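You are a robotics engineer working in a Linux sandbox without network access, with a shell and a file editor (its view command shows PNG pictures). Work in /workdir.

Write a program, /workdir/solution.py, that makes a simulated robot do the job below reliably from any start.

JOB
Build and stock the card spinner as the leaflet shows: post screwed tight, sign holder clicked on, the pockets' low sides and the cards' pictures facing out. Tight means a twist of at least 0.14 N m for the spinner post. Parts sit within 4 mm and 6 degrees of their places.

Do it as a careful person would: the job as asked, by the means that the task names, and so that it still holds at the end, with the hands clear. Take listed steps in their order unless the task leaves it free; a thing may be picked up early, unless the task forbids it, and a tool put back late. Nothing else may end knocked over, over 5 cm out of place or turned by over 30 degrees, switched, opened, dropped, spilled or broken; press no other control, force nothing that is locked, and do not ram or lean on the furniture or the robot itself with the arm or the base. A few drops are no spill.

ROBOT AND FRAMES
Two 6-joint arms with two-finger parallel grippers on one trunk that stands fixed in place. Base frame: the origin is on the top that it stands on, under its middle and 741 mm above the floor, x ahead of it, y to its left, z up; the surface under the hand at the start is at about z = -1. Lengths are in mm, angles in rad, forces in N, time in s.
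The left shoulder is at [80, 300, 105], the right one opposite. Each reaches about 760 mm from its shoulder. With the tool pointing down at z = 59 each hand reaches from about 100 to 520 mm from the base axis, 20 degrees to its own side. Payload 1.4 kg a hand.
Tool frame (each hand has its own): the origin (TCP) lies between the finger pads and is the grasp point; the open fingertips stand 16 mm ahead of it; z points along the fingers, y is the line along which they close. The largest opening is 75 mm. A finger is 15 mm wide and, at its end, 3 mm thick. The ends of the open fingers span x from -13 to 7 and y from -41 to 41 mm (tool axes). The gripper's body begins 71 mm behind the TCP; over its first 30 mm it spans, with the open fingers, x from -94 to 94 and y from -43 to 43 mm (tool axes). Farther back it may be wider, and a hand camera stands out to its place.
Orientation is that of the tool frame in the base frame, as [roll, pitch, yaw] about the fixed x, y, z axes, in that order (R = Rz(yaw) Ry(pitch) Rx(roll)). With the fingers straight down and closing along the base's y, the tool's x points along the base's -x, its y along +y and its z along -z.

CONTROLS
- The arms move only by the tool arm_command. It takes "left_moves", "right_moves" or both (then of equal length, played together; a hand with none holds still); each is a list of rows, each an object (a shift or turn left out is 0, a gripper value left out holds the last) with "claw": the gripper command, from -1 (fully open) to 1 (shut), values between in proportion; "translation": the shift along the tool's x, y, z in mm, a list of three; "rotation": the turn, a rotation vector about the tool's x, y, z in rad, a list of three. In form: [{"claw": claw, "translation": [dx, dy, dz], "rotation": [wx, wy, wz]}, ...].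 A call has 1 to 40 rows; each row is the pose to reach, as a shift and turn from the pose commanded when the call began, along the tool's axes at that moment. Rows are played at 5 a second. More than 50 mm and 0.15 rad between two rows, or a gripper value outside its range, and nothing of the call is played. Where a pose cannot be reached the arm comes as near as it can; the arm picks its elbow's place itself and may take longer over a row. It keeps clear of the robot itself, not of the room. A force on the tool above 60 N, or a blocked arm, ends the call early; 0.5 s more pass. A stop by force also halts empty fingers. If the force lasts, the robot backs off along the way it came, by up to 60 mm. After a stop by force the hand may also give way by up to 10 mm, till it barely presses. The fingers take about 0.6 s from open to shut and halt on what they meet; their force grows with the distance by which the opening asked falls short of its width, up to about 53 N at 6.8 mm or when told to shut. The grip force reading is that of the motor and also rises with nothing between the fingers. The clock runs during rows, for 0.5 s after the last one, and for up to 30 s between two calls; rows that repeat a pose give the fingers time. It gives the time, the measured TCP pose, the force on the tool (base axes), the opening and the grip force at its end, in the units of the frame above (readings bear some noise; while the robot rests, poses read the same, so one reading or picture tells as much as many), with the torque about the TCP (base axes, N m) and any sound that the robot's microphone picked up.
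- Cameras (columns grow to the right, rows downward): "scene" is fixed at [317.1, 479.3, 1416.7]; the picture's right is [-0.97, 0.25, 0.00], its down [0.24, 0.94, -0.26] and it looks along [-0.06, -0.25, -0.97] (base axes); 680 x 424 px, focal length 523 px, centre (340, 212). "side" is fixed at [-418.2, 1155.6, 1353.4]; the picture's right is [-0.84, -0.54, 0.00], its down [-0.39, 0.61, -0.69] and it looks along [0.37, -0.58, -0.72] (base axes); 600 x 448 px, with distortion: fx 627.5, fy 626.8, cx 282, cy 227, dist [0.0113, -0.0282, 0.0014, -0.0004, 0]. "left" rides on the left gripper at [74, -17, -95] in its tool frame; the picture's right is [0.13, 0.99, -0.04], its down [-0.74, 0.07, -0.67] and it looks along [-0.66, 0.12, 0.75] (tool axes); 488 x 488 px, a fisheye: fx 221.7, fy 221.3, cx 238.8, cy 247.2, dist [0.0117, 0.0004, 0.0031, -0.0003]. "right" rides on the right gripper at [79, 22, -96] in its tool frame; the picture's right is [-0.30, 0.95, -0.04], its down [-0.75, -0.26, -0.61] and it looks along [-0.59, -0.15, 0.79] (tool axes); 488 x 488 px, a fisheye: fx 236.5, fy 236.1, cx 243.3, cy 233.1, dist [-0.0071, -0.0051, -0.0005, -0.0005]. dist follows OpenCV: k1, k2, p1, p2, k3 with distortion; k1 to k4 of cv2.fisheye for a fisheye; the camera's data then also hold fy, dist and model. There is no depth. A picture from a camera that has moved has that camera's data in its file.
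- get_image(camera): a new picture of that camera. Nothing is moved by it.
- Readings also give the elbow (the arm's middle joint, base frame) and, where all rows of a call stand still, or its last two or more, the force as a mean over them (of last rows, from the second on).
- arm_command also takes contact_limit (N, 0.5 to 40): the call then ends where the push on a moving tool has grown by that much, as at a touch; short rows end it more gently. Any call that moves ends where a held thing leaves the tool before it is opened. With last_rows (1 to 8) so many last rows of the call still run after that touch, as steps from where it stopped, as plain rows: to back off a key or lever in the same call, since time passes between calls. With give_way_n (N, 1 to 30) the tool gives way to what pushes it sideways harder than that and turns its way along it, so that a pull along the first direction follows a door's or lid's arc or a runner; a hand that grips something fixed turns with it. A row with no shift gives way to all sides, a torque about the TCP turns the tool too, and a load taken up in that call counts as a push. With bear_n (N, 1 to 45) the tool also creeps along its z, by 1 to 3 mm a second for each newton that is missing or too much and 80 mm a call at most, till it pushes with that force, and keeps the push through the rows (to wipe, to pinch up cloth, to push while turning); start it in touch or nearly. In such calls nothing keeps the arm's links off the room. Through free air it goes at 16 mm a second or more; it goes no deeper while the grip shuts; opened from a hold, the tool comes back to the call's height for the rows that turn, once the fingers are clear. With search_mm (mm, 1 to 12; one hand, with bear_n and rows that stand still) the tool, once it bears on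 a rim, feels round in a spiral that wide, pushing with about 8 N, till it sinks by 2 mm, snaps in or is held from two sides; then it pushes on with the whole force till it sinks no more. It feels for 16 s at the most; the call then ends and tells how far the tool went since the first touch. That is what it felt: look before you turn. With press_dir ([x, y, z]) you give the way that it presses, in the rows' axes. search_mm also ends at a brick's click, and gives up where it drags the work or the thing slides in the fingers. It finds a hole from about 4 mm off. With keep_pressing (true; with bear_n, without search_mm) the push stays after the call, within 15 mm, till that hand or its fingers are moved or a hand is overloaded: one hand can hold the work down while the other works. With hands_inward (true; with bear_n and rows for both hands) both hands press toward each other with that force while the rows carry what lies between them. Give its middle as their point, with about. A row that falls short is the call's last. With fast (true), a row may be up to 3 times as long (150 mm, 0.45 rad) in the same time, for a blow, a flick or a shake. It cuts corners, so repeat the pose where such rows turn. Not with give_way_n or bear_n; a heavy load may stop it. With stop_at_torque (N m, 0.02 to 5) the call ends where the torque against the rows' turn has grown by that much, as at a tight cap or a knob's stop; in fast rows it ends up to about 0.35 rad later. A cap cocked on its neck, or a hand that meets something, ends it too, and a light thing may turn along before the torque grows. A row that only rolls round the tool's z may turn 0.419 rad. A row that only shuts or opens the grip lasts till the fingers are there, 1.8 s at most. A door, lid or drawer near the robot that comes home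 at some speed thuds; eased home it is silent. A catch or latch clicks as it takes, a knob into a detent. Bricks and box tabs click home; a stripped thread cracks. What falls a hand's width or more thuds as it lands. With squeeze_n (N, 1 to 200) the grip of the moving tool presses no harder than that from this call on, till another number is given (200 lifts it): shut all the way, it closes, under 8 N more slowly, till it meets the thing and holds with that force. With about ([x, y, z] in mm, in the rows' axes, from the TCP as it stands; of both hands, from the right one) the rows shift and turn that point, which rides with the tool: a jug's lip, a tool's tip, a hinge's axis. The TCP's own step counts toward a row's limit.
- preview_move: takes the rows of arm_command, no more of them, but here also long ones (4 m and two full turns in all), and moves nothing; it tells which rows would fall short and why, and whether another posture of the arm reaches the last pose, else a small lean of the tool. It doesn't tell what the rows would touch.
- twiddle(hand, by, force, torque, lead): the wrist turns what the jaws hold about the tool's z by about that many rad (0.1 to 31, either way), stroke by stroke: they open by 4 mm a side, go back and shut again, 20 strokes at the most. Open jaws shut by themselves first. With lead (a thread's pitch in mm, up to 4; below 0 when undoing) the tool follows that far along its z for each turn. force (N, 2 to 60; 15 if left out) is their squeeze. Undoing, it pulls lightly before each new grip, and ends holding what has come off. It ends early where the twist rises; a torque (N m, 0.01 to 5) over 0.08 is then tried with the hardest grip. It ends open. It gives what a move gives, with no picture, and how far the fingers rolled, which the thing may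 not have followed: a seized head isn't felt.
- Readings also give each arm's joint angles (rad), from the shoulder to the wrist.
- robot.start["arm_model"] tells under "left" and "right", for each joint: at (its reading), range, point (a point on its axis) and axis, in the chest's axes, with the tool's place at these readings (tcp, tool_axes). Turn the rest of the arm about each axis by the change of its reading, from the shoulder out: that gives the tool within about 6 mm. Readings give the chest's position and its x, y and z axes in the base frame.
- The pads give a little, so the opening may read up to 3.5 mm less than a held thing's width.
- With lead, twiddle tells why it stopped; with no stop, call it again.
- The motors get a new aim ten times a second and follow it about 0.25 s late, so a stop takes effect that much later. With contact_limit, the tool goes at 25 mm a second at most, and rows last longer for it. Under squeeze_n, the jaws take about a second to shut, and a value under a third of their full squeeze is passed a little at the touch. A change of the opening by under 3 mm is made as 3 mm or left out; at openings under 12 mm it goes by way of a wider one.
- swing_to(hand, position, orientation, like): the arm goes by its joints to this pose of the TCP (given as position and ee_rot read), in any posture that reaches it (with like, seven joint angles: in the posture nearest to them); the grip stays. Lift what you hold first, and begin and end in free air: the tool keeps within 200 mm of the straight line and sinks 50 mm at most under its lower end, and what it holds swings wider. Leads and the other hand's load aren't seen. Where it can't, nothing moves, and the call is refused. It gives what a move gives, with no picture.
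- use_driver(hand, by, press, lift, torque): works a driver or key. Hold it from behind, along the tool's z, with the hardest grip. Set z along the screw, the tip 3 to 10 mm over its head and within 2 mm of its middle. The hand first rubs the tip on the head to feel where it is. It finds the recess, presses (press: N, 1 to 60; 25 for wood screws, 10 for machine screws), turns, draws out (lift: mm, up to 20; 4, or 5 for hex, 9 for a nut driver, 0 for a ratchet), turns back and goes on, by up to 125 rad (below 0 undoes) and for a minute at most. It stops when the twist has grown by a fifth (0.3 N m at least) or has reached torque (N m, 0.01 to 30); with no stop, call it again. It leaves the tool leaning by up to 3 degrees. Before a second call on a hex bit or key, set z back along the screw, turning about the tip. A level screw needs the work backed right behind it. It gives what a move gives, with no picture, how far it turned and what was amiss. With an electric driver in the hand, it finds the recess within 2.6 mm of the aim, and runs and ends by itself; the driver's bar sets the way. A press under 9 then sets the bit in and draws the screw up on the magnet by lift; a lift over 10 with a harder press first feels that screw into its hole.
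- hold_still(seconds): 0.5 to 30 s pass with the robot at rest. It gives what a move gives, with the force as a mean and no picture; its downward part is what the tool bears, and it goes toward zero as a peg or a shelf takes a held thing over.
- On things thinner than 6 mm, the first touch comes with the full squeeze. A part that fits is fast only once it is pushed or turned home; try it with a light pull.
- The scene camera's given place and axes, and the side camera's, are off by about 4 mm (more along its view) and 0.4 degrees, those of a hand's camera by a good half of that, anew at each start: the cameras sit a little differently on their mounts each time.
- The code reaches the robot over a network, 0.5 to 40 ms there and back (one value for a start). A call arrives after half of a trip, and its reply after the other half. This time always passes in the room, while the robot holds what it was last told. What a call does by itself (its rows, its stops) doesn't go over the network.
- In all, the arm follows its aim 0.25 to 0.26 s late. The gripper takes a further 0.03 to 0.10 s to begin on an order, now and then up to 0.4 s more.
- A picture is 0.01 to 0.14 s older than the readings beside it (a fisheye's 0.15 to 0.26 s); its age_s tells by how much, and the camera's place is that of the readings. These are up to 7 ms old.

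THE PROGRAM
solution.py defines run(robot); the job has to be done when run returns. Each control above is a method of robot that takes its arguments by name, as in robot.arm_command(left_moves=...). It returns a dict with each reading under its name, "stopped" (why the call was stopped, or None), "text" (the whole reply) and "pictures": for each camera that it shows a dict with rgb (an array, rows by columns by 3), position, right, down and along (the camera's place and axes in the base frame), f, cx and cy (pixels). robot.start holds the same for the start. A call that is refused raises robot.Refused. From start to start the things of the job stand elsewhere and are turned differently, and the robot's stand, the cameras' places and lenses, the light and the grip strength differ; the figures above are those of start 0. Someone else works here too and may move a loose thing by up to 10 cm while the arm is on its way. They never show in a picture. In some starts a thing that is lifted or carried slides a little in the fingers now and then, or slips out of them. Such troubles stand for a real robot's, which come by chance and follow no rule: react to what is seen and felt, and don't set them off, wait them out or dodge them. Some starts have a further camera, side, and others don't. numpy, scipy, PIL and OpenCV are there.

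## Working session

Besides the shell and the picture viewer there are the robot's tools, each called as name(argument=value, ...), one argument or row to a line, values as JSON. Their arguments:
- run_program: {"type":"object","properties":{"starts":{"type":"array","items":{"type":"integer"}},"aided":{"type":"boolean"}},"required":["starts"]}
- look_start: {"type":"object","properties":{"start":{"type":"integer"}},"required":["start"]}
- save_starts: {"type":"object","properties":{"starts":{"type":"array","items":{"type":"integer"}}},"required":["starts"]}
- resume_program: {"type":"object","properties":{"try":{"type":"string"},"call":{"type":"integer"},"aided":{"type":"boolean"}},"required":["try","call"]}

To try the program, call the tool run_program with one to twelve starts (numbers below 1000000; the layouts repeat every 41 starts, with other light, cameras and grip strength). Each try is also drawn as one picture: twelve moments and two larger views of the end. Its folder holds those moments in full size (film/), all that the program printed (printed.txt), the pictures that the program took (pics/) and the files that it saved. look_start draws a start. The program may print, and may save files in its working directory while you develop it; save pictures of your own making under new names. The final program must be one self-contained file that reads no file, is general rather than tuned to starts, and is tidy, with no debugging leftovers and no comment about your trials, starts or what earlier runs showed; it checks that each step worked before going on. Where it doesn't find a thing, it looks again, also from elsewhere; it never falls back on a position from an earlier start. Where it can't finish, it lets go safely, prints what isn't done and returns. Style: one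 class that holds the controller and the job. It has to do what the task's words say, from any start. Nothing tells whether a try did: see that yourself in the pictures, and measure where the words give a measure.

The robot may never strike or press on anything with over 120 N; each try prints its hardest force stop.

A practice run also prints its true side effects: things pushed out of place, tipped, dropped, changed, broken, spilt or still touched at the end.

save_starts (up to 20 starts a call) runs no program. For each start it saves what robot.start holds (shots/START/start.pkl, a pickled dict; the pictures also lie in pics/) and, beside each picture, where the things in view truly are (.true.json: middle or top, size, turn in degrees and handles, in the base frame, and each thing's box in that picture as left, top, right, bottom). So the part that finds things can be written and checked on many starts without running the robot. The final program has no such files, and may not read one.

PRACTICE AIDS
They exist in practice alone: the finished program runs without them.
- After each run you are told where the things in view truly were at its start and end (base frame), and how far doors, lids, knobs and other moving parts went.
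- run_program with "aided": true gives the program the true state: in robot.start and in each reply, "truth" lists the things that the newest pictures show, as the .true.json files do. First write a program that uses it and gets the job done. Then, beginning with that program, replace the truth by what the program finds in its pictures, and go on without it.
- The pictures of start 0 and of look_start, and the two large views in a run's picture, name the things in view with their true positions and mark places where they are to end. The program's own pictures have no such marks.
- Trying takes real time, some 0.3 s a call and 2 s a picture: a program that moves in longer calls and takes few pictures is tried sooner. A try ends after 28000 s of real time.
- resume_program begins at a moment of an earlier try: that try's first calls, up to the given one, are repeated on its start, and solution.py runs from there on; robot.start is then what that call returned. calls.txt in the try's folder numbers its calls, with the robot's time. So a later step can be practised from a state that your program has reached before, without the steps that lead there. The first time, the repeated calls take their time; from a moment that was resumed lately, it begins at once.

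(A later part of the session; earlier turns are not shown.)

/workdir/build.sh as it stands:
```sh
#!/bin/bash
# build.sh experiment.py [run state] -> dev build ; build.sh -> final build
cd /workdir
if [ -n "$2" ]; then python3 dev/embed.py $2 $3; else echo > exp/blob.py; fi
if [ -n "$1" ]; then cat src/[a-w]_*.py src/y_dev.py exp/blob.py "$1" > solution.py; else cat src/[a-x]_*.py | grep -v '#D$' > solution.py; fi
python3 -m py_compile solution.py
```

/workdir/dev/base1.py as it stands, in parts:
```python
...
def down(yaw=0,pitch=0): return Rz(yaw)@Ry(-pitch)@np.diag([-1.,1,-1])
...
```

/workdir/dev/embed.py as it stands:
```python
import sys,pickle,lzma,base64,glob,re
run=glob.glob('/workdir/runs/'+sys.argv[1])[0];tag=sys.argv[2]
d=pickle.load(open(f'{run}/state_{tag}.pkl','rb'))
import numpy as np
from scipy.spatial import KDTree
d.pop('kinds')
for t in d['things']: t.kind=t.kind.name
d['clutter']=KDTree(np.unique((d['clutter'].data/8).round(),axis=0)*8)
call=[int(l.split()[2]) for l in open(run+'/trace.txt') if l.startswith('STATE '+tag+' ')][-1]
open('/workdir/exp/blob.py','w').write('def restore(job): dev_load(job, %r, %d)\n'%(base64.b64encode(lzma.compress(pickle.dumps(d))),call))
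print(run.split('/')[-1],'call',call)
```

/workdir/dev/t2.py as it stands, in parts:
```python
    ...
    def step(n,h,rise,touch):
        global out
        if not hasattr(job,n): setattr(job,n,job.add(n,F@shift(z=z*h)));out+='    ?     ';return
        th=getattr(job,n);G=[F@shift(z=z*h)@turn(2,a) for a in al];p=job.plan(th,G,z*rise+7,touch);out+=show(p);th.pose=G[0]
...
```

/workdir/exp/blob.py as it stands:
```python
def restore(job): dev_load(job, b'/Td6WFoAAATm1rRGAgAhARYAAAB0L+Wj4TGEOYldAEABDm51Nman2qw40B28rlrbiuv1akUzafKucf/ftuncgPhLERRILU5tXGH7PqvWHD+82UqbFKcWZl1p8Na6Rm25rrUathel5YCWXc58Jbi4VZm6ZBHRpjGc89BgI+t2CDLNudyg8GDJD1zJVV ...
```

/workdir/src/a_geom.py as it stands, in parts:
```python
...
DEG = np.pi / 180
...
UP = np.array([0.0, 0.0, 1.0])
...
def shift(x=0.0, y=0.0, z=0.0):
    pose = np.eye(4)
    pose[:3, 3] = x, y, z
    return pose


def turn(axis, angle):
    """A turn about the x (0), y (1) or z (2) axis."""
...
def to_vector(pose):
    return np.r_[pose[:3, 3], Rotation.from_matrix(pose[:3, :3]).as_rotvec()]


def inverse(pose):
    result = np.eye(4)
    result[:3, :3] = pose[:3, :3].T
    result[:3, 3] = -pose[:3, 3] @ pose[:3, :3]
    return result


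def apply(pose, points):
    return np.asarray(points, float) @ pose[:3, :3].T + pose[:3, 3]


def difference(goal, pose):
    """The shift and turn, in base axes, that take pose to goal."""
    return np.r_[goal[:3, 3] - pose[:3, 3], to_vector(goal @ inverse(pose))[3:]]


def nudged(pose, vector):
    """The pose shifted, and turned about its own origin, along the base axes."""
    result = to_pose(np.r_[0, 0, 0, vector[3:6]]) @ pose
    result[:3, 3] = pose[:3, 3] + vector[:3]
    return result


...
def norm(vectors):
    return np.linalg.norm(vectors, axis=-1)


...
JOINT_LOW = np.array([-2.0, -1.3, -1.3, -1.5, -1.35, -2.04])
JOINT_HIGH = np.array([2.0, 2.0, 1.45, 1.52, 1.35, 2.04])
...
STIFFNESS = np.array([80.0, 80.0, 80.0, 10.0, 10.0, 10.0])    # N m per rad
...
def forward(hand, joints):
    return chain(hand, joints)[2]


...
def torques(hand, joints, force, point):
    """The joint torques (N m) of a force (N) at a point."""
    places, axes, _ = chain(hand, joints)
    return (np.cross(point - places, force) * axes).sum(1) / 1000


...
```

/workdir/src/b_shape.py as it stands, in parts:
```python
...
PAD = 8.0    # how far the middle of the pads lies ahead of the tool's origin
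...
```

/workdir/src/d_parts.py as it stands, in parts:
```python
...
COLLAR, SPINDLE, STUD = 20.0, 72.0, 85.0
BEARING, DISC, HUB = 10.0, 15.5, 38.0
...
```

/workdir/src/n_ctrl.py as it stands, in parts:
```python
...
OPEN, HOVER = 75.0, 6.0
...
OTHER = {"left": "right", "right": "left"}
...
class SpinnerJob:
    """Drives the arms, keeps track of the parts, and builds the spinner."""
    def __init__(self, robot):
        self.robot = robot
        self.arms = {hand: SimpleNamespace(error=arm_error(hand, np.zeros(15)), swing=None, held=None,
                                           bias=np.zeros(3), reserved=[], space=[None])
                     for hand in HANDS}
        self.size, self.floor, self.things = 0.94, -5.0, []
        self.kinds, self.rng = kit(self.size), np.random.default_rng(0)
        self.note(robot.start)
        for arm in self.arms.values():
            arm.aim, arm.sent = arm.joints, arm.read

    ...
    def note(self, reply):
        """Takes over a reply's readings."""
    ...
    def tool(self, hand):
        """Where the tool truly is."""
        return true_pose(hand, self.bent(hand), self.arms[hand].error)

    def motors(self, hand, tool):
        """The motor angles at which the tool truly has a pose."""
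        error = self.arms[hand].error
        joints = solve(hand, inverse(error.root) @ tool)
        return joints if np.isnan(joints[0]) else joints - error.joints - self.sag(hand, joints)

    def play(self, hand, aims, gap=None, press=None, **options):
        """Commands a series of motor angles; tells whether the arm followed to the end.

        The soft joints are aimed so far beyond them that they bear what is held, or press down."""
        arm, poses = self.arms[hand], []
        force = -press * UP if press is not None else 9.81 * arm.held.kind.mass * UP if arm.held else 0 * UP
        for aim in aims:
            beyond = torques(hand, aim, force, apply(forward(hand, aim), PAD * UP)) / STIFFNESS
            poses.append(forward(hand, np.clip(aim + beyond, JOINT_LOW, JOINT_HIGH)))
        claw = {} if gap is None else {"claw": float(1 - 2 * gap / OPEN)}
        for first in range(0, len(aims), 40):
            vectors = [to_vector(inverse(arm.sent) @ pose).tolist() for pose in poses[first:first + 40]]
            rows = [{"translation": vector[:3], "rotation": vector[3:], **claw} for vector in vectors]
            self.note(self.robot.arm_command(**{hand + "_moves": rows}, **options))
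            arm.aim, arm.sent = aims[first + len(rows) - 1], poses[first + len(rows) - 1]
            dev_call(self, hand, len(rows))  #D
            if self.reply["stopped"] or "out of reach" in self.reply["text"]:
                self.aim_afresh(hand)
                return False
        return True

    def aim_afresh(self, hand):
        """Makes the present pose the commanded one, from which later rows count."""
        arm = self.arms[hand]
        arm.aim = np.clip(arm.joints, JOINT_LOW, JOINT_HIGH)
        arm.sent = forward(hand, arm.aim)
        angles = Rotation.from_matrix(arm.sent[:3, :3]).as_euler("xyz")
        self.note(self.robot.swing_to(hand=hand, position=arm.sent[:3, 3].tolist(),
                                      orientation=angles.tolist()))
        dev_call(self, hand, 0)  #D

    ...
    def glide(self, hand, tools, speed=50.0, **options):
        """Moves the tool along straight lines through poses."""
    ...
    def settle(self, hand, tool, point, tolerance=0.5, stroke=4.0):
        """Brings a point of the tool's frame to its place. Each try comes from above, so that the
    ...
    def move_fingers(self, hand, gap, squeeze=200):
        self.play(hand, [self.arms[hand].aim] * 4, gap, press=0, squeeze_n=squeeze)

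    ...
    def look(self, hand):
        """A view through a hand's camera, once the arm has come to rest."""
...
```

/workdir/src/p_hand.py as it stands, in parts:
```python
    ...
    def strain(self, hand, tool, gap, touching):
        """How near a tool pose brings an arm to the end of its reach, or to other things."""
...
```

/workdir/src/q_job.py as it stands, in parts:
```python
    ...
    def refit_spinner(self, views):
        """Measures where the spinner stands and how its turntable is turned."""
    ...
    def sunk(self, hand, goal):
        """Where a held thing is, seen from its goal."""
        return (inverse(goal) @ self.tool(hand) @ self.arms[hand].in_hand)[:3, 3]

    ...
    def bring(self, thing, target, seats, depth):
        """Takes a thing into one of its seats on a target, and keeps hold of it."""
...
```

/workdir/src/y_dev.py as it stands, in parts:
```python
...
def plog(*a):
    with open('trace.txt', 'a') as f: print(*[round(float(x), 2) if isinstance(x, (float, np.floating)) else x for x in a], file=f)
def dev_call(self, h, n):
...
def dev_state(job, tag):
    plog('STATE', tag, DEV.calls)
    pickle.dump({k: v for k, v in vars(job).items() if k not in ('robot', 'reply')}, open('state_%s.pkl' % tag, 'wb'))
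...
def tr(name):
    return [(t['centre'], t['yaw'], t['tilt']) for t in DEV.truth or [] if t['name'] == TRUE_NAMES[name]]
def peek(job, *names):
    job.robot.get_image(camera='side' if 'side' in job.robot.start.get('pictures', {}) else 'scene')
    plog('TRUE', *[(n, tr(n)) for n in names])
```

```bash
cd /workdir; cut -c1-1500 runs/017_start0/trace.txt | head -1;  cut -c1-190 runs/017_start0/trace.txt | tail -n +2
```

```text
[{'name': 'spinner turntable', 'centre': [379.0, 178.0, 48.0], 'size': [201.0, 201.0, 38.0], 'yaw': -135.0, 'tilt': 0, 'foot_top_z': [29.0, 67.0]}, {'name': 'oval sign', 'centre': [395.0, 326.0, 40.0], 'size': [74.0, 8.0, 63.0], 'yaw': 86.0, 'tilt': 0, 'foot_top_z': [8.0, 72.0]}, {'name': 'spinner post', 'centre': [330.0, 315.0, 66.0], 'size': [23.0, 23.0, 116.0], 'yaw': 41.0, 'tilt': 0, 'foot_top_z': [8.0, 124.0]}, {'name': 'sign holder', 'centre': [278.0, 331.0, 22.0], 'size': [27.0, 27.0, 29.0], 'yaw': 70.0, 'tilt': 0, 'foot_top_z': [8.0, 37.0]}]
PLAN post 0.38 left
route right 1 [ 0.7  -0.1   0.67 -0.04  0.09  0.76]
  209 r follow<travel 12 [352.    1.2 147.1] lag [ 1.4 -2.9  4.2] F [2 1 2] Tz -0.05 gap 75.0 0.0 t 341.2
spinner [0.63 0.62 0.63 0.48 0.46 0.44 0.43]
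   moved [ 1.88  1.28 -0.69  0.    0.   -0.05] 432 err [-1.  -4.  -4.2] yaw -0 tilt 0.0/0
route left 1 [ 0.06 -0.31  0.47  0.9  -0.02  0.07]
  212 l follow<travel 7 [325.6 311.6 150.8] lag [-1.2  0.5  1.6] F [0 0 2] Tz 0.03 gap 32.6 0.0 t 344.8
fit 0 post [214] share [0.75] 119 d [-0.4 -0.6  0.   0.   0.  -0. ] err [ 0.5 -3.9 -3.7] tilt 0.0/0
   settle [ 1.3 -0.3 -0.1] bias [0. 0. 0.]
  216 l glide<take_hold 9 [326.6 311.8  86.3] lag [0.3 0.2 0.8] F [0 0 0] Tz -0.01 gap 32.6 0.0 t 349.5
   settle [-0.6 -0.7 -1.5] [ 0.7 -0.8  1.8] [0.6 1.  0.1] [-0.9  0.7 -0.3] [-0.4  1.1  0.5] [-0.4  0.8 -0. ] bias [-0.9  1.3 -0.1]
  224 l move_fingers<take_hold 4 [325.5 311.   80.4] lag [ 0.  -0.9 -1. ] F [0 0 1] Tz 0.01 gap 16.0 52.6 t 360.2
  225 l glide<pick 8 [321.7 311.4 105.2] lag [-3.9 -0.4 -6.1] F [-1  0 -3] Tz 0.02 gap 16.0 53.2 t 362.4
route left 2 [-0.38 -0.04  0.18  0.93  0.07 -0.07]
  226 l follow<travel 9 [369.  174.8 163.4] lag [-4.5 -1.1 -2.7] F [-1  2 -3] Tz -0.01 gap 16.0 53.1 t 365.2
spinner [0.66 0.66 0.66 0.44 0.44 0.39 0.39]
   moved [-0.38  0.19 -0.28 -0.    0.    0.15] 827 err [-1.4 -3.8 -4.5] yaw 0 tilt 0.0/0
fit 1 turntable [228] share [0.78] 371 d [ 0.   0.  -0.5  0.  -0.   0. ] err [-1.4 -3.8 -5. ] yaw 0 tilt 0.0/0
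fit 2 turntable [230] share [0.66] 377 d [-0.3 -0.4  0.   0.  -0.  -0. ] err [-0.9 -3.7 -4.5] yaw 0 tilt 0.0/0
fit 3 post [228, 230] share [0.69] 181 d [-0.4  0.4 -1.6  0.1  0.1 -0.1] err [ 0.1 -4.  -3.1] tilt 0.9/1
   settle [3.6 1.  1.1] [-0.8  0.2 -1.1] [-0.4 -0.3  1.9] [ 0.8 -0.9  0.7] [-0.2 -0.9 -0.9] [-0.2 -0.9  0.3] bias [ 3.  -1.   1.8]
spinner [0.63 0.63 0.63 0.43 0.41 0.37 0.36]
   moved [ 0.07  0.35 -0.26 -0.    0.    0.03] 816 err [-1.3 -3.5 -4.8] yaw 0 tilt 0.0/0
fit 4 turntable [239] share [0.78] 355 d [ 0.1  0.1 -0.5  0.  -0.   0. ] err [-1.4 -3.4 -5.3] yaw 0 tilt 0.0/0
fit 5 turntable [241] share [0.65] 379 d [-0.5 -0.3  0.2  0.  -0.  -0. ] err [-0.8 -3.6 -4.6] yaw 0 tilt 0.0/0
fit 6 post [239, 241] share [0.7] 179 d [-0.2  0.1  0.1  0.1 -0.  -0. ] err [-0.5 -3.4 -3.3] tilt 0.6/1
STATE hover 241
Traceback (most recent call last):
  File "solution.py", line 1412, in run
    try: experiment(job)
         ~~~~~~~~~~^^^^^
  File "solution.py", line 1433, in experiment
    hand = job.bring(job.post, job.turntable, seats, z * (STUD - SPINDLE))
  File "solution.py", line 1352, in bring
    if self.lower(hand, target.pose @ seat, depth, None):
       ~~~~~~~~~~^^^^^^^^^^^^^^^^^^^^^^^^^^^^^^^^^^^^^^^
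  File "solution.py", line 1427, in lower
    dev_state(job, 'hover')
    ~~~~~~~~~^^^^^^^^^^^^^^
  File "solution.py", line 1391, in dev_state
    pickle.dump({k: v for k, v in vars(job).items() if k not in ('robot', 'reply')}, open('state_%s.pkl' % tag, 'wb'))
    ~~~~~~~~~~~^^^^^^^^^^^^^^^^^^^^^^^^^^^^^^^^^^^^^^^^^^^^^^^^^^^^^^^^^^^^^^^^^^^^^^^^^^^^^^^^^^^^^^^^^^^^^^^^^^^^^^^
AttributeError: Can't get local object 'experiment.<locals>.lower'
```

```bash
cd /workdir; cat > exp/e6.py <<'E'
def experiment(job):
    restore(job); z = job.size
    seats = [shift(z=z * (SPINDLE - COLLAR - BEARING)) @ turn(2, a * DEG) for a in range(0, 360, 15)]
    def lower(job, hand, goal, depth, entry):
        grip = inverse(job.arms[hand].in_hand)
        dev_state(job, 'hover')
        for aim in (depth, depth - 4, depth - 8, depth - 12, -4):
            job.glide(hand, [goal @ shift(z=aim) @ grip], 20); plog('sunk', job.sunk(hand, goal), aim)
            job.look(OTHER[hand]); plog(tr('post'), tr('foot'))
        return True
    SpinnerJob.lower = lower
    hand = job.bring(job.post, job.turntable, seats, z * (STUD - SPINDLE))
    dev_state(job, 'placed')
    arm = job.arms[hand]; grip = inverse(arm.in_hand); pose = job.post.pose @ shift(z=job.sunk(hand, job.post.pose)[2])
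    plog([(a, round(job.strain(hand, pose @ turn(2, a * DEG) @ grip, 32, [job.post]), 1)) for a in range(-140, 141, 10)])
    for k in range(3):
        job.glide(hand, [pose @ turn(2, -a * DEG) @ grip for a in range(20 * k + 10, 20 * k + 21, 10)], press=3, stop_at_torque=0.25); plog('sunk', job.sunk(hand, job.post.pose), job.reply[hand + '_torque'])
        job.look(OTHER[hand]); plog(tr('post'), tr('foot'))
    dev_state(job, 'turned')
E
./build.sh exp/e6.py 016_start0 turntable
```

```text
016_start0 call 207
```

resume_program(
  try="016_start0",
  call=207,
  aided=true,
)

```text
start 0: the program ran to its end; ended at 398 s after 55 calls; force stops 0; side effects: sp post is still touched; picture: runs/018_start0/film.png
truly, at the start (base frame, mm): thrust bearing middle [223.0, 329.0, 13.0], turned -27.0 degrees; spinner turntable middle [300.0, 475.0, 27.0], turned 118.0 degrees; oval sign middle [396.0, 327.0, 40.0], turned 86.0 degrees; card pocket middle [241.0, -55.0, 42.0], turned 90.0 degrees; sleeved greeting middle [245.0, -168.0, 75.0], turned -90.0 degrees; card pocket middle [287.0, -55.0, 42.0], turned 90.0 degrees; sleeved greeting middle [291.0, -168.0, 75.0], turned -90.0 degrees; card pocket middle [334.0, -55.0, 42.0], turned 90.0 degrees; sleeved greeting middle [338.0, -168.0, 75.0], turned -90.0 degrees; card pocket middle [380.0, -55.0, 42.0], turned 89.0 degrees; sleeved greeting middle [384.0, -168.0, 75.0], turned -90.0 degrees; card pocket middle [427.0, -55.0, 42.0], turned 90.0 degrees; sleeved greeting middle [431.0, -168.0, 75.0], turned -90.0 degrees; spinner post middle [331.0, 315.0, 66.0], turned 41.0 degrees; sign holder middle [279.0, 331.0, 22.0], turned 70.0 degrees; spinner foot middle [379.0, 178.0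, 42.0], turned -99.0 degrees
truly, at the end (base frame, mm): spinner turntable middle [378.0, 178.0, 48.0], turned -134.0 degrees; oval sign middle [395.0, 326.0, 40.0], turned 86.0 degrees; card pocket middle [241.0, -55.0, 42.0], turned 90.0 degrees; sleeved greeting middle [245.0, -168.0, 75.0], turned -90.0 degrees; card pocket middle [287.0, -55.0, 42.0], turned 90.0 degrees; sleeved greeting middle [291.0, -168.0, 75.0], turned -90.0 degrees; card pocket middle [334.0, -55.0, 42.0], turned 90.0 degrees; sleeved greeting middle [338.0, -168.0, 75.0], turned -90.0 degrees; card pocket middle [380.0, -55.0, 42.0], turned 89.0 degrees; sleeved greeting middle [384.0, -168.0, 75.0], turned -90.0 degrees; card pocket middle [427.0, -55.0, 42.0], turned 90.0 degrees; sleeved greeting middle [431.0, -168.0, 75.0], turned -90.0 degrees; spinner post middle [379.0, 178.0, 135.0], turned -32.0 degrees; sign holder middle [278.0, 331.0, 22.0], turned 70.0 degrees; spinner foot middle [379.0, 178.0, 42.0], turned -98.0 degrees; pocket rack middle [334.0, -110.0, 14.0], turned -90.0 degrees
```

```bash
cd /workdir; sed -n '/STATE hover/,$p' runs/018_start0/trace.txt | sed 's/np.float64//g' | cut -c1-500
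```

```text
STATE hover 238
  239 l glide<lower 4 [375.2 174.2 153.5] lag [-1.4 -0.3 -3.2] F [ 1  0 -1] Tz -0.03 gap 16.0 53.0 t 379.4
sunk [ 0.64 -0.15 12.27] 13.06
[([379.0, 178.0, 141.0], 26.0, 1)] [([379.0, 178.0, 42.0], -99.0, 0)]
  242 l glide<lower 2 [374.6 174.5 148.7] lag [-1.9  0.2 -4. ] F [ 2  0 -3] Tz -0.02 gap 16.0 52.9 t 381.4
sunk [-0.01 -0.02  7.48] 9.06
[([379.0, 178.0, 136.0], 27.0, 0)] [([379.0, 178.0, 42.0], -98.0, 0)]
  245 l glide<lower 2 [375.  174.6 148.3] lag [-1.5  0.3 -0.4] F [ 0 -1  2] Tz 0.05 gap 16.0 53.4 t 383.3
sunk [0.35 0.07 7.08] 5.06
[([379.0, 178.0, 136.0], 27.0, 0)] [([379.0, 178.0, 42.0], -98.0, 0)]
  248 l glide<lower 2 [374.5 175.  148.3] lag [-2.2 -0.2  3.5] F [0 1 4] Tz -0.01 gap 15.8 53.1 t 385.3
sunk [0.41 0.23 7.11] 1.06
[([379.0, 178.0, 136.0], 27.0, 0)] [([379.0, 178.0, 42.0], -98.0, 0)]
  251 l glide<lower 2 [373.9 175.4 148.3] lag [-2.7  0.4  8.4] F [-1  0  6] Tz 0.01 gap 15.8 53.0 t 387.2
sunk [0.3  0.47 7.15] -4
[([378.0, 178.0, 136.0], 27.0, 1)] [([379.0, 178.0, 42.0], -98.0, 0)]
STATE placed 253
[(-140, inf), (-130, inf), (-120, inf), (-110, inf), (-100, inf), (-90, inf), (-80, (2.0)), (-70, (1.7)), (-60, (1.6)), (-50, (1.5)), (-40, (1.4)), (-30, (1.4)), (-20, (1.4)), (-10, (1.4)), (0, (1.4)), (10, (1.4)), (20, (1.4)), (30, (1.4)), (40, (1.5)), (50, (1.6)), (60, inf), (70, inf), (80, inf), (90, inf), (100, inf), (110, inf), (120, inf), (130, inf), (140, inf)]
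  254 l glide<experiment 8 [374.9 176.2 148.1] lag [-1.9  0.6 -2.8] F [1 1 2] Tz 0.07 gap 16.0 53.3 t 390.4
sunk [0.25 0.25 6.88] [-0.08, 0.41, 0.07]
[([379.0, 178.0, 136.0], 8.0, 0)] [([379.0, 178.0, 42.0], -98.0, 0)]
  257 l glide<experiment 8 [375.8 177.  148.2] lag [-1.8  0.3 -2.7] F [-2  1  1] Tz 0.06 gap 16.0 53.6 t 393.6
sunk [0.32 0.08 7.03] [-0.32, 0.09, 0.06]
[([379.0, 178.0, 135.0], -12.0, 0)] [([379.0, 178.0, 42.0], -98.0, 0)]
  260 l glide<experiment 8 [377.6 177.9 148. ] lag [-1.2  0.6 -2.9] F [3 0 1] Tz 0.16 gap 16.0 53.1 t 396.7
sunk [0.88 0.52 6.87] [-0.32, 0.34, 0.16]
[([379.0, 178.0, 135.0], -32.0, 0)] [([379.0, 178.0, 42.0], -98.0, 0)]
STATE turned 262
```

```bash
cd /workdir; cat > exp/e7.py <<'E'
def arc(job, hand, pose, grip):
    angles = np.arange(0, -360, -6) * DEG
    free = [job.strain(hand, pose @ turn(2, a) @ grip, job.post.kind.opening, [job.post]) < np.inf for a in angles]
    runs = [list(g) for k, g in itertools.groupby(zip(np.tile(angles, 2), free * 2), lambda p: p[1]) if k]
    return [turn(2, a) @ grip for a, _ in max(runs, key=len)]
def experiment(job):
    restore(job); z = job.size; hand = 'left'; arm = job.arms[hand]; post = job.post
    grip = inverse(arm.in_hand); pose = post.pose @ shift(z=job.sunk(hand, post.pose)[2])
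    A = arc(job, hand, pose, grip); plog(len(A))
    for k in range(16):
        job.move_fingers(hand, post.kind.opening); arm.held = None
        i = int(np.argmin([norm(difference(pose @ a, job.tool(hand))[3:]) for a in A]))
        job.play(hand, [job.motors(hand, shift(*arm.bias) @ pose @ a) for a in A[i::-1]])
        job.settle(hand, pose @ A[0], PAD * UP, 1.0)
        job.move_fingers(hand, 0, 200); arm.held = post
        ok = job.play(hand, [job.motors(hand, shift(*arm.bias) @ pose @ a) for a in A], press=1, stop_at_torque=0.3)
        plog('sunk', job.sunk(hand, post.pose), ok); pose = post.pose @ shift(z=job.sunk(hand, post.pose)[2])
        job.look(OTHER[hand]); plog(tr('post'), tr('foot'), tr('turntable'))
        dev_state(job, 's%d' % k)
        if not ok: break
E
./build.sh exp/e7.py 018_start0 turned
```

```text
018_start0 call 262
```

resume_program(
  try="018_start0",
  call=262,
  aided=true,
)

```text
start 0: the program ran to its end; ended at 417 s after 13 calls; force stops 0; side effects: sp post is still touched; picture: runs/019_start0/film.png
truly, at the start (base frame, mm): thrust bearing middle [223.0, 329.0, 13.0], turned -27.0 degrees; spinner turntable middle [300.0, 475.0, 27.0], turned 118.0 degrees; oval sign middle [396.0, 327.0, 40.0], turned 86.0 degrees; card pocket middle [241.0, -55.0, 42.0], turned 90.0 degrees; sleeved greeting middle [245.0, -168.0, 75.0], turned -90.0 degrees; card pocket middle [287.0, -55.0, 42.0], turned 90.0 degrees; sleeved greeting middle [291.0, -168.0, 75.0], turned -90.0 degrees; card pocket middle [334.0, -55.0, 42.0], turned 90.0 degrees; sleeved greeting middle [338.0, -168.0, 75.0], turned -90.0 degrees; card pocket middle [380.0, -55.0, 42.0], turned 89.0 degrees; sleeved greeting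 middle [384.0, -168.0, 75.0], turned -90.0 degrees; card pocket middle [427.0, -55.0, 42.0], turned 90.0 degrees; sleeved greeting middle [431.0, -168.0, 75.0], turned -90.0 degrees; spinner post middle [331.0, 315.0, 66.0], turned 41.0 degrees; sign holder middle [279.0, 331.0, 22.0], turned 70.0 degrees; spinner foot middle [379.0, 178.0, 42.0], turned -99.0 degrees
truly, at the end (base frame, mm): spinner turntable middle [378.0, 178.0, 48.0], turned -134.0 degrees; oval sign middle [395.0, 326.0, 40.0], turned 86.0 degrees; card pocket middle [241.0, -55.0, 42.0], turned 90.0 degrees; sleeved greeting middle [245.0, -168.0, 75.0], turned -90.0 degrees; card pocket middle [287.0, -55.0, 42.0], turned 90.0 degrees; sleeved greeting middle [291.0, -168.0, 75.0], turned -90.0 degrees; card pocket middle [334.0, -55.0, 42.0], turned 90.0 degrees; sleeved greeting middle [338.0, -168.0, 75.0], turned -90.0 degrees; card pocket middle [380.0, -55.0, 42.0], turned 89.0 degrees; sleeved greeting middle [384.0, -168.0, 75.0], turned -90.0 degrees; card pocket middle [427.0, -55.0, 42.0], turned 90.0 degrees; sleeved greeting middle [431.0, -168.0, 75.0], turned -90.0 degrees; spinner post middle [379.0, 178.0, 135.0], turned -56.0 degrees; sign holder middle [278.0, 331.0, 22.0], turned 70.0 degrees; spinner foot middle [379.0, 178.0, 42.0], turned -98.0 degrees; pocket rack middle [334.0, -110.0, 14.0], turned -90.0 degrees
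```

```bash
cd /workdir; grep -v "move_fingers\|STATE" runs/019_start0/trace.txt | sed 's/np.float64//g' | cut -c1-200
```

```text
23
  264 l experiment<run 19 [375.9 173.8 149.8] lag [-1.9  0.9 -0.6] F [1 0 0] Tz -0.08 gap 31.8 0.1 t 403.5
   settle [-1.9 -1.7 -4.2] [-0.6  1.1  1.1] [-0.2  1.3  1.2] [0.8 0.8 1.6] [-0.8  1.3 -0.6] [-0.   0.8  0.2] bias [0.5 1.9 0.6]
  272 l experiment<run 23 [373.6 173.1 146.6] lag [-2.6 -0.8 -5.5] F [-1  1  0] Tz -0.01 gap 16.0 52.8 t 414.9 stopped in row 6 (left hand): the torque grew by the amount asked; the commanded pose is 
  273 l aim_afresh<experiment 0 [373.5 173.1 146.6] lag [-0.1 -0.1  0. ] F [-1 -2  1] Tz 0.04 gap 16.0 53.2 t 415.6
sunk [-0.23 -0.59  5.47] False
[([379.0, 178.0, 135.0], -56.0, 0)] [([379.0, 178.0, 42.0], -98.0, 0)] [([378.0, 178.0, 48.0], -134.0, 0)]
```

```bash
cd /workdir; sed -i 's/stop_at_torque=0.3/stop_at_torque=0.9/; s/; pose = post.pose @ shift(z=job.sunk(hand, post.pose)\[2\])$/; pose = post.pose @ shift(z=5)/; s/PAD \* UP, 1.0)/PAD * UP, 1.6)/' exp/e7.py; ./build.sh exp/e7.py 018_start0 turned
```

```text
018_start0 call 262
```

resume_program(
  try="018_start0",
  call=262,
  aided=true,
)

```text
start 0: the program ran to its end; ended at 650 s after 115 calls; force stops 0; side effects: sp post is still touched; picture: runs/020_start0/film.png
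truly, at the start (base frame, mm): thrust bearing middle [223.0, 329.0, 13.0], turned -27.0 degrees; spinner turntable middle [300.0, 475.0, 27.0], turned 118.0 degrees; oval sign middle [396.0, 327.0, 40.0], turned 86.0 degrees; card pocket middle [241.0, -55.0, 42.0], turned 90.0 degrees; sleeved greeting middle [245.0, -168.0, 75.0], turned -90.0 degrees; card pocket middle [287.0, -55.0, 42.0], turned 90.0 degrees; sleeved greeting middle [291.0, -168.0, 75.0], turned -90.0 degrees; card pocket middle [334.0, -55.0, 42.0], turned 90.0 degrees; sleeved greeting middle [338.0, -168.0, 75.0], turned -90.0 degrees; card pocket middle [380.0, -55.0, 42.0], turned 89.0 degrees; sleeved greeting middle [384.0, -168.0, 75.0], turned -90.0 degrees; card pocket middle [427.0, -55.0, 42.0], turned 90.0 degrees; sleeved greeting middle [431.0, -168.0, 75.0], turned -90.0 degrees; spinner post middle [331.0, 315.0, 66.0], turned 41.0 degrees; sign holder middle [279.0, 331.0, 22.0], turned 70.0 degrees; spinner foot middle [379.0, 178.0, 42.0], turned -99.0 degrees
truly, at the end (base frame, mm): spinner turntable middle [375.0, 169.0, 48.0], turned -137.0 degrees; oval sign middle [395.0, 326.0, 40.0], turned 86.0 degrees; card pocket middle [241.0, -55.0, 42.0], turned 90.0 degrees; sleeved greeting middle [245.0, -168.0, 75.0], turned -90.0 degrees; card pocket middle [287.0, -55.0, 42.0], turned 90.0 degrees; sleeved greeting middle [291.0, -168.0, 75.0], turned -90.0 degrees; card pocket middle [334.0, -55.0, 42.0], turned 90.0 degrees; sleeved greeting middle [338.0, -168.0, 75.0], turned -90.0 degrees; card pocket middle [380.0, -55.0, 42.0], turned 89.0 degrees; sleeved greeting middle [384.0, -168.0, 75.0], turned -90.0 degrees; card pocket middle [427.0, -55.0, 42.0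], turned 90.0 degrees; sleeved greeting middle [431.0, -168.0, 75.0], turned -90.0 degrees; spinner post middle [374.0, 169.0, 130.0], turned 65.0 degrees; sign holder middle [278.0, 331.0, 22.0], turned 70.0 degrees; spinner foot middle [374.0, 169.0, 42.0], turned -111.0 degrees; pocket rack middle [334.0, -110.0, 14.0], turned -90.0 degrees
```

```bash
cd /workdir; grep -v "move_fingers\|STATE\|gap 3[0-9]" runs/020_start0/trace.txt | sed 's/np.float64//g; s/\.0//g; s/experiment<run//' | cut -c1-170
```

```text
23
   settle [-1.8 -1.4 -3.9] [-1.2  0.3  1.2] bias [ 1.2 -0.9 -1.4]
  268 l  23 [378.8 177.8 144.5] lag [ 0.4  1.5 -0.4] F [-1  3  0] Tz 01 gap 16 53.2 t 412.8
sunk [ 13 -0.12  3.35] True
[([379, 178, 135], -162, 0)] [([379, 178, 42], -98, 0)] [([378, 178, 48], -134, 0)]
   settle [-1.5  1.   1. ] [0.3 0.  3.1] bias [-0.3  0.  -0.4]
  276 l  23 [378.8 178.6 142.3] lag [ 1.8  1.3 -3.5] F [ 1  3 -1] Tz 04 gap 16 52.9 t 429.5
sunk [0.67 0.64 1.2 ] True
[([379, 178, 135], 68, 0)] [([379, 178, 42], -98, 0)] [([378, 178, 48], -135, 0)]
   settle [-0.5  0.7 -1.2] bias [-0.3  0.  -0.4]
  283 l  23 [378.9 178.6 146.8] lag [2.  1.3 0.8] F [3 2 2] Tz 04 gap 16 53.4 t 445.2
sunk [1.38 0.28 5.65] True
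[([379, 178, 134], -62, 0)] [([379, 178, 42], -99, 0)] [([378, 178, 48], -135, 0)]
   settle [ 0.7 -0.4 -2.9] bias [-0.3  0.  -0.4]
  290 l  23 [379.2 178.  148.1] lag [2.2 0.7 2.2] F [4 3 5] Tz 0 gap 16 53.2 t 461
sunk [ 1.52 -0.16  6.98] True
[([379, 178, 134], 168, 0)] [([379, 178, 42], -99, 0)] [([378, 178, 48], -135, 0)]
   settle [-0.2 -0.5  0. ] bias [-0.3  0.  -0.4]
  297 l  23 [378.3 178.3 145.5] lag [ 1.4  1.  -0.5] F [0 2 2] Tz 04 gap 16 52.2 t 476.4
sunk [ 0.92 -0.17  4.36] True
[([378, 178, 134], 38, 0)] [([379, 178, 42], -99, 0)] [([378, 178, 49], -135, 0)]
   settle [-0.1  0.6 -2. ] bias [-0.3  0.  -0.4]
  304 l  23 [379.1 179.  146.7] lag [2.1 1.7 0.8] F [-2  1  0] Tz 04 gap 16 53.2 t 492.4
sunk [0.98 1.28 5.5 ] True
[([379, 178, 133], -92, 0)] [([379, 178, 42], -99, 0)] [([378, 178, 48], -135, 0)]
   settle [ 0.4 -0.3 -0.6] bias [-0.3  0.  -0.4]
  311 l  23 [378.8 178.6 145.6] lag [ 1.8  1.3 -0.3] F [-2  2  0] Tz 09 gap 16 53.3 t 507.8
sunk [0.74 0.66 4.4 ] True
[([379, 178, 133], 138, 0)] [([379, 178, 42], -99, 0)] [([378, 178, 48], -135, 0)]
   settle [-0.2 -0.6 -1.4] bias [-0.3  0.  -0.4]
  318 l  23 [378.1 177.5 146.9] lag [1.2 0.2 1. ] F [0 2 2] Tz 02 gap 16 52.9 t 523.3
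sunk [ 0.87 -1.15  5.83] True
[([378, 178, 133], 8, 0)] [([378, 178, 42], -99, 0)] [([378, 178, 49], -135, 0)]
   settle [-0.5  1.1 -2.1] bias [-0.3  0.  -0.4]
  325 l  23 [378.4 178.2 147.1] lag [1.4 0.9 1.2] F [0 3 1] Tz 09 gap 16 53 t 538.7
sunk [ 0.61 -0.5   5.99] True
[([378, 178, 132], -122, 0)] [([378, 178, 42], -99, 0)] [([378, 178, 48], -135, 0)]
   settle [ 0.6  0.2 -1.1] bias [-0.3  0.  -0.4]
  332 l  23 [377.9 178.  146.9] lag [1.  0.7 0.9] F [1 2 2] Tz 07 gap 16 53.2 t 554.5
sunk [ 0.5  -0.66  5.75] True
[([378, 178, 132], 108, 0)] [([378, 178, 42], -99, 0)] [([378, 178, 49], -135, 0)]
   settle [-0.4  0.9 -2.8] bias [-0.3  0.  -0.4]
  339 l  23 [378.7 177.9 147.4] lag [1.7 0.6 1.5] F [0 3 1] Tz 09 gap 16 53.1 t 570
sunk [ 13 -0.25  6.26] True
[([378, 178, 131], -22, 0)] [([378, 178, 42], -99, 0)] [([378, 178, 48], -135, 0)]
   settle [-0.7  0.7 -2.7] bias [-0.3  0.  -0.4]
  346 l  23 [377.6 178.  148.2] lag [0.7 0.7 2.2] F [2 2 4] Tz 03 gap 16 53.1 t 585.4
sunk [ 0.24 -0.98  76] True
[([378, 178, 131], -152, 0)] [([378, 178, 42], -99, 0)] [([378, 178, 49], -135, 0)]
   settle [ 0.1  0.3 -1.3] bias [-0.3  0.  -0.4]
  353 l  23 [378.5 177.9 146. ] lag [1.6 0.6 0.1] F [-1  1  2] Tz 0.16 gap 16 52.7 t 601.7
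sunk [ 0.6  -0.83  4.88] True
[([378, 178, 131], 79, 0)] [([378, 178, 42], -99, 0)] [([378, 178, 48], -135, 0)]
   settle [ 0.2  0.4 -1.5] bias [-0.3  0.  -0.4]
  360 l  23 [372.9 173.5 147.4] lag [-4.  -3.7  1.6] F [-3  2  0] Tz 0.24 gap 16 52.9 t 617.1
sunk [-4.39 -6.85  6.29] True
[([372, 172, 130], -51, 0)] [([372, 172, 42], 134, 0)] [([372, 171, 48], 104, 0)]
   settle [ 0.2  0.3 -1.1] bias [-0.3  0.  -0.4]
  367 l  23 [373.8 177.5 147.3] lag [-3.2  0.3  1.4] F [-3  1  1] Tz 0.3 gap 15.6 52.9 t 632.6
sunk [-4.13 -1.31  6.12] True
[([374, 186, 130], -171, 0)] [([374, 186, 42], 14, 0)] [([374, 186, 48], -15, 0)]
   settle [ 0.3 -2.  -1.7] [ 1.2 -0.8  0.2] bias [ 0.  -1.9 -2. ]
  375 l  23 [375.7 171.7 145. ] lag [-1.6 -3.5  0.9] F [-1  0  0] Tz 0.3 gap 16 53.1 t 649.3
sunk [-0.85 -7.8   3.95] True
[([374, 169, 130], 65, 0)] [([374, 169, 42], -111, 0)] [([375, 169, 48], -137, 0)]
```

```bash
cd /workdir; sed -n '1,5p' exp/e7.py > exp/e8.py; cat >> exp/e8.py <<'E'
def experiment(job):
    restore(job); z = job.size; hand = 'left'; arm = job.arms[hand]; post = job.post
    grip = inverse(arm.in_hand); pose = post.pose @ shift(z=5)
    A = arc(job, hand, pose, grip); plog(len(A))
    for k, press in enumerate((14, 14, 14, 30)):
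        job.move_fingers(hand, post.kind.opening); arm.held = None
        job.play(hand, [job.motors(hand, shift(*arm.bias) @ pose @ a) for a in A[::-1]])
        job.refit_spinner([job.look('right')]); pose = post.pose @ shift(z=5)
        job.settle(hand, pose @ A[0], PAD * UP, 1.6)
        job.move_fingers(hand, 0, 200); arm.held = post
        for i in range(0, len(A) - 1, 4):
            ok = job.play(hand, [job.motors(hand, shift(*arm.bias) @ pose @ a) for a in A[i:i + 5]], press=press)
            peek(job, 'post', 'turntable')
            if k == 3 and i > 4: break
        job.play(hand, [arm.aim] * 2, press=0)
    job.move_fingers(hand, post.kind.opening); job.look('right')
E
./build.sh exp/e8.py 020_start0 s10
```

```text
020_start0 call 341
```

resume_program(
  try="020_start0",
  call=341,
  aided=true,
)

```text
start 0: the program ran to its end; ended at 582 s after 7 calls; force stops 0; side effects: sp post is still touched; picture: runs/021_start0/film.png
truly, at the start (base frame, mm): thrust bearing middle [223.0, 329.0, 13.0], turned -27.0 degrees; spinner turntable middle [300.0, 475.0, 27.0], turned 118.0 degrees; oval sign middle [396.0, 327.0, 40.0], turned 86.0 degrees; card pocket middle [241.0, -55.0, 42.0], turned 90.0 degrees; sleeved greeting middle [245.0, -168.0, 75.0], turned -90.0 degrees; card pocket middle [287.0, -55.0, 42.0], turned 90.0 degrees; sleeved greeting middle [291.0, -168.0, 75.0], turned -90.0 degrees; card pocket middle [334.0, -55.0, 42.0], turned 90.0 degrees; sleeved greeting middle [338.0, -168.0, 75.0], turned -90.0 degrees; card pocket middle [380.0, -55.0, 42.0], turned 89.0 degrees; sleeved greeting middle [384.0, -168.0, 75.0], turned -90.0 degrees; card pocket middle [427.0, -55.0, 42.0], turned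 90.0 degrees; sleeved greeting middle [431.0, -168.0, 75.0], turned -90.0 degrees; spinner post middle [331.0, 315.0, 66.0], turned 41.0 degrees; sign holder middle [279.0, 331.0, 22.0], turned 70.0 degrees; spinner foot middle [379.0, 178.0, 42.0], turned -99.0 degrees
truly, at the end (base frame, mm): spinner turntable middle [378.0, 178.0, 48.0], turned -135.0 degrees; oval sign middle [395.0, 326.0, 40.0], turned 86.0 degrees; card pocket middle [241.0, -55.0, 42.0], turned 90.0 degrees; sleeved greeting middle [245.0, -168.0, 75.0], turned -90.0 degrees; card pocket middle [287.0, -55.0, 42.0], turned 90.0 degrees; sleeved greeting middle [291.0, -168.0, 75.0], turned -90.0 degrees; card pocket middle [334.0, -55.0, 42.0], turned 90.0 degrees; sleeved greeting middle [338.0, -168.0, 75.0], turned -90.0 degrees; card pocket middle [380.0, -55.0, 42.0], turned 89.0 degrees; sleeved greeting middle [384.0, -168.0, 75.0], turned -90.0 degrees; card pocket middle [427.0, -55.0, 42.0], turned 90.0 degrees; sleeved greeting middle [431.0, -168.0, 75.0], turned -90.0 degrees; spinner post middle [378.0, 178.0, 131.0], turned -22.0 degrees; sign holder middle [278.0, 331.0, 22.0], turned 70.0 degrees; spinner foot middle [378.0, 178.0, 42.0], turned -99.0 degrees; pocket rack middle [334.0, -110.0, 14.0], turned -90.0 degrees
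~~~~~~~~~~~~~~~~~~~~^^^^^^^^^^^^^^^^^^^^^^^^^^^^^^^^^^^^^^
  File "solution.py", line 1403, in f
    r = getattr(self.r, name)(**k); DEV.calls += 1
           ~~~~~~~~~~~~^^
Refused: row 1 steps farther than a row can; nothing moved
```

```bash
cd /workdir; grep -v "move_fingers\|STATE\|gap 3[0-9]" runs/021_start0/trace.txt | sed 's/np.float64//g; s/\.0,/,/g; s/experiment<run//' | cut -c1-170
```

```text
23
spinner [0.61 0.61 0.6  0.48 0.47 0.44 0.44]
   moved [ 0.39  0.48 -0.3   0.    0.   -0.53] 491 err [-0.3 -3.4 -4.6] yaw -0 tilt 0.0/0
   settle [-0.5  0.7 -1.8] bias [-0.3  0.  -0.4]
Traceback (most recent call last):
  File "solution.py", line 1412, in run
    try: experiment(job)
         ~~~~~~~~~~^^^^^
  File "solution.py", line 1437, in experiment
    ok = job.play(hand, [job.motors(hand, shift(*arm.bias) @ pose @ a) for a in A[i:i + 5]], press=press)
  File "solution.py", line 823, in play
    self.note(self.robot.arm_command(**{hand + "_moves": rows}, **options))
              ~~~~~~~~~~~~~~~~~~~~~~^^^^^^^^^^^^^^^^^^^^^^^^^^^^^^^^^^^^^^
  File "solution.py", line 1403, in f
    r = getattr(self.r, name)(**k); DEV.calls += 1
Refused: row 1 steps farther than a row can; nothing moved
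```

```bash
cd /workdir; python3 - <<'E'
import re
p='src/n_ctrl.py';s=open(p).read()
a=s.index("    def play(");b=s.index("    def aim_afresh")
s=s[:a]+'''    def play(self, hand, aims, gap=None, press=None, **options):
        """Commands a series of motor angles; tells whether the arm followed to the end.

        The soft joints are aimed so far beyond them that they bear what is held, or press down."""
        arm, steps = self.arms[hand], []
        if press is None:
            press = -9.81 * arm.held.kind.mass if arm.held else 0.0
        sent, force = arm.sent, arm.press
        for aim in aims + aims[-1:] * int(abs(press - force) / 3 + 1 - len(aims)):
            force += np.clip(press - force, -3, 3)
            beyond = torques(hand, aim, -force * UP, apply(forward(hand, aim), PAD * UP)) / STIFFNESS
            way = difference(forward(hand, np.clip(aim + beyond, JOINT_LOW, JOINT_HIGH)), sent)
            count = int(max(norm(way[:3]) / 49, norm(way[3:]) / 0.147)) + 1
            for _ in range(count):
                sent = nudged(sent, way / count)
                steps.append((aim, sent, force))
        claw = {} if gap is None else {"claw": float(1 - 2 * gap / OPEN)}
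        for first in range(0, len(steps), 40):
            vectors = [to_vector(inverse(arm.sent) @ step[1]).tolist() for step in steps[first:first + 40]]
            rows = [{"translation": vector[:3], "rotation": vector[3:], **claw} for vector in vectors]
            self.note(self.robot.arm_command(**{hand + "_moves": rows}, **options))
            arm.aim, arm.sent, arm.press = steps[first + len(rows) - 1]
            dev_call(self, hand, len(rows))  #D
            if self.reply["stopped"] or "out of reach" in self.reply["text"]:
                self.aim_afresh(hand)
                return False
        return True

'''+s[b:]
s=s.replace("arm.sent = forward(hand, arm.aim)\n        angles","arm.sent, arm.press = forward(hand, arm.aim), 0.0\n        angles")
s=s.replace("arm.aim, arm.sent = arm.joints, arm.read","arm.aim, arm.sent, arm.press = arm.joints, arm.read, 0.0")
open(p,'w').write(s)
E
./build.sh exp/e8.py 020_start0 s10
```

```text
020_start0 call 341
```

resume_program(
  try="020_start0",
  call=341,
  aided=true,
)

```text
start 0: the program ran to its end; ended at 667 s after 78 calls; force stops 0; side effects: none; picture: runs/022_start0/film.png
truly, at the start (base frame, mm): thrust bearing middle [223.0, 329.0, 13.0], turned -27.0 degrees; spinner turntable middle [300.0, 475.0, 27.0], turned 118.0 degrees; oval sign middle [396.0, 327.0, 40.0], turned 86.0 degrees; card pocket middle [241.0, -55.0, 42.0], turned 90.0 degrees; sleeved greeting middle [245.0, -168.0, 75.0], turned -90.0 degrees; card pocket middle [287.0, -55.0, 42.0], turned 90.0 degrees; sleeved greeting middle [291.0, -168.0, 75.0], turned -90.0 degrees; card pocket middle [334.0, -55.0, 42.0], turned 90.0 degrees; sleeved greeting middle [338.0, -168.0, 75.0], turned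 -90.0 degrees; card pocket middle [380.0, -55.0, 42.0], turned 89.0 degrees; sleeved greeting middle [384.0, -168.0, 75.0], turned -90.0 degrees; card pocket middle [427.0, -55.0, 42.0], turned 90.0 degrees; sleeved greeting middle [431.0, -168.0, 75.0], turned -90.0 degrees; spinner post middle [331.0, 315.0, 66.0], turned 41.0 degrees; sign holder middle [279.0, 331.0, 22.0], turned 70.0 degrees; spinner foot middle [379.0, 178.0, 42.0], turned -99.0 degrees
truly, at the end (base frame, mm): spinner turntable middle [361.0, 182.0, 48.0], turned 170.0 degrees; oval sign middle [395.0, 326.0, 40.0], turned 86.0 degrees; card pocket middle [241.0, -55.0, 42.0], turned 90.0 degrees; sleeved greeting middle [245.0, -168.0, 75.0], turned -90.0 degrees; card pocket middle [287.0, -55.0, 42.0], turned 90.0 degrees; sleeved greeting middle [291.0, -168.0, 75.0], turned -90.0 degrees; card pocket middle [334.0, -55.0, 42.0], turned 90.0 degrees; sleeved greeting middle [338.0, -168.0, 75.0], turned -90.0 degrees; card pocket middle [380.0, -55.0, 42.0], turned 89.0 degrees; sleeved greeting middle [384.0, -168.0, 75.0], turned -90.0 degrees; card pocket middle [427.0, -55.0, 42.0], turned 90.0 degrees; sleeved greeting middle [431.0, -168.0, 75.0], turned -90.0 degrees; spinner post middle [361.0, 182.0, 130.0], turned 15.0 degrees; sign holder middle [278.0, 331.0, 22.0], turned 70.0 degrees; spinner foot middle [361.0, 182.0, 42.0], turned -160.0 degrees; pocket rack middle [334.0, -110.0, 14.0], turned -90.0 degrees
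```

```bash
cd /workdir; grep -v "move_fingers\|STATE\|gap 3[0-9]" runs/022_start0/trace.txt | sed 's/np.float64//g; s/\.0,/,/g; s/experiment<run//; s/gap .* t / /' | tr -d "()[]',"| cut -c1-170
```

```text
23
spinner 0.6  0.61 0.6  0.48 0.47 0.44 0.44
   moved  0.39  0.43 -0.26  0.    0.   -0.86 491 err -0.3 -3.5 -4.6 yaw -1 tilt 0.0/0
   settle -1.1  0.2 -2.  bias -0.3  0.  -0.4
  348 l  5 374.  173.4 145.4 lag  0.4  0.7 -0.2 F  3 -1 15 Tz 0.05  583.7
TRUE post 378 178 131.0 -46 0 turntable 378 178 48.0 -135 0
  350 l  5 373.7 175.9 144.9 lag  0.2  1.5 -0.6 F -1  0 14 Tz 0.08  585.3
TRUE post 378 178 131.0 -69 0 turntable 378 178 48.0 -135 0
  352 l  5 374.  177.  144.7 lag -0.1  1.1 -0.9 F -2  1 14 Tz 0.07  586.9
TRUE post 378 178 131.0 -93 0 turntable 378 178 48.0 -135 0
  354 l  5 375.6 177.3 144.9 lag  0.4  0.3 -0.8 F -1  0 15 Tz 0.0  588.4
TRUE post 378 178 131.0 -116 0 turntable 378 178 48.0 -135 0
  356 l  5 377.9 177.7 144.9 lag  1.3  0.1 -0.7 F -1  2 12 Tz 0.02  589.9
TRUE post 378 178 131.0 -140 0 turntable 378 178 48.0 -135 0
  358 l  3 378.8 177.7 145.1 lag  1.4  0.  -0.6 F  0  1 14 Tz 0.05  591.1
TRUE post 378 178 131.0 -152 0 turntable 378 178 48.0 -135 0
  360 l  5 378.8 176.3 146.1 lag  1.4 -1.4  0.5 F -1 -1 -1 Tz 0.08  592.6
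spinner 0.61 0.61 0.61 0.49 0.47 0.45 0.45
   moved  0.24  0.19 -0.21  0.    0.   -0.08 496 err -0.  -3.3 -4.8 yaw -1 tilt 0.0/0
   settle -1.   1.5 -1.6 0.1 0.5 2.  bias -1.3  1.5 -2. 
  368 l  5 372.8 173.2 142.5 lag -0.  -1.3 -1.2 F  3 -2 15 Tz 0.02  606.8
TRUE post 378 178 131.0 -177 0 turntable 378 178 48.0 -135 0
  370 l  5 372.9 174.7 142.4 lag  0.1 -1.4 -1.4 F  3  0 16 Tz -0.03  608.5
TRUE post 378 178 131.0 160 0 turntable 378 178 48.0 -135 0
  372 l  5 373.3 177.6 141.9 lag -0.   0.1 -1.8 F -1  1 12 Tz 0.06  610.0
TRUE post 378 178 131.0 136 0 turntable 378 178 48.0 -135 0
  374 l  5 375.1 178.2 142.  lag  0.6 -0.5 -1.7 F -2  1 12 Tz 0.1  611.5
TRUE post 378 178 131.0 112 0 turntable 378 178 48.0 -135 0
  376 l  5 377.4 178.7 142.  lag  1.5 -0.5 -1.8 F -1  0 11 Tz 0.18  613.1
TRUE post 378 178 130.0 89 0 turntable 378 178 48.0 -135 0
  378 l  3 378.9 179.4 142.1 lag  2.2  0.1 -1.6 F -2  0 12 Tz 0.22  614.2
TRUE post 378 178 130.0 77 0 turntable 378 178 48.0 -135 0
  380 l  5 379.  178.3 143.3 lag  2.2 -1.5 -0.4 F -2 -1 -4 Tz 0.22  615.7
spinner 0.63 0.61 0.62 0.49 0.48 0.46 0.46
   moved -0.06  0.06 -0.05  0.    0.    0.46 481 err -0.1 -3.2 -4.9 yaw -0 tilt 0.0/0
   settle  0.9 -1.1 -0.7 bias -1.3  1.5 -2. 
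  387 l  5 370.5 174.  144.9 lag -2.4 -0.4  1.3 F  2 -4 17 Tz 0.61  628.5
TRUE post 375 179 130.0 60 0 turntable 375 179 48.0 -149 0
  389 l  5 371.7 177.5 144.4 lag -1.1  1.5  0.8 F  0 -2 13 Tz 0.54  630.0
TRUE post 376 181 130.0 46 0 turntable 376 181 48.0 -161 0
  391 l  5 374.2 178.8 144.  lag 0.9 1.2 0.4 F -1  0 13 Tz 0.44  631.6
TRUE post 377 181 130.0 43 0 turntable 377 181 48.0 -164 0
  393 l  5 375.9 178.2 143.7 lag  1.6 -0.5 -0.1 F  1  1 13 Tz 0.14  633.1
TRUE post 377 182 130.0 38 0 turntable 377 182 48.0 -168 0
  395 l  5 377.5 178.3 143.  lag  1.7 -1.  -0.8 F  0 -1 14 Tz 0.3  634.6
TRUE post 377 182 130.0 35 0 turntable 377 182 48.0 -170 0
  397 l  3 378.1 179.5 143.  lag  1.5  0.1 -0.6 F -2  0 11 Tz 0.34  635.8
TRUE post 377 182 130.0 35 0 turntable 377 182 48.0 -170 0
  399 l  5 377.8 178.  144.2 lag  1.  -2.1  0.5 F  3 -1  2 Tz 0.24  637.3
spinner 0.48 0.49 0.47 0.54 0.52 0.68 0.68
   moved -0.45  3.96 -0.15  0.    0.   36.86 492 err  0.4 -3.2 -5.  yaw -0 tilt 0.0/0
   settle -7.7  2.8 -0.8 -6.   2.6  2.7 -2.9  1.7  2.5 -2.1  1.9 -0.8  0.1  0.5 -0.  bias -16.6   8.6   0.3
  410 l  11 356.2 175.4 138.  lag -2.3 -8.2 -7.7 F  2 -2 28 Tz 0.28  658.4
TRUE post 361 182 130.0 15 0 turntable 361 181 48.0 170 0
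  412 l  5 354.5 178.3 135.3 lag  -2.9  -6.4 -10.1 F  3 -2 25 Tz 0.28  659.9
TRUE post 361 182 130.0 15 0 turntable 361 181 48.0 170 0
  414 l  5 354.9 180.5 132.8 lag  -2.1  -5.6 -12.5 F  3 -4 23 Tz 0.47  661.5
TRUE post 361 182 130.0 15 0 turntable 361 181 48.0 170 0
  416 l  11 359.2 178.6 140.4 lag  2.4 -7.6 -5.4 F  2 -4  0 Tz 0.2  664.2
```

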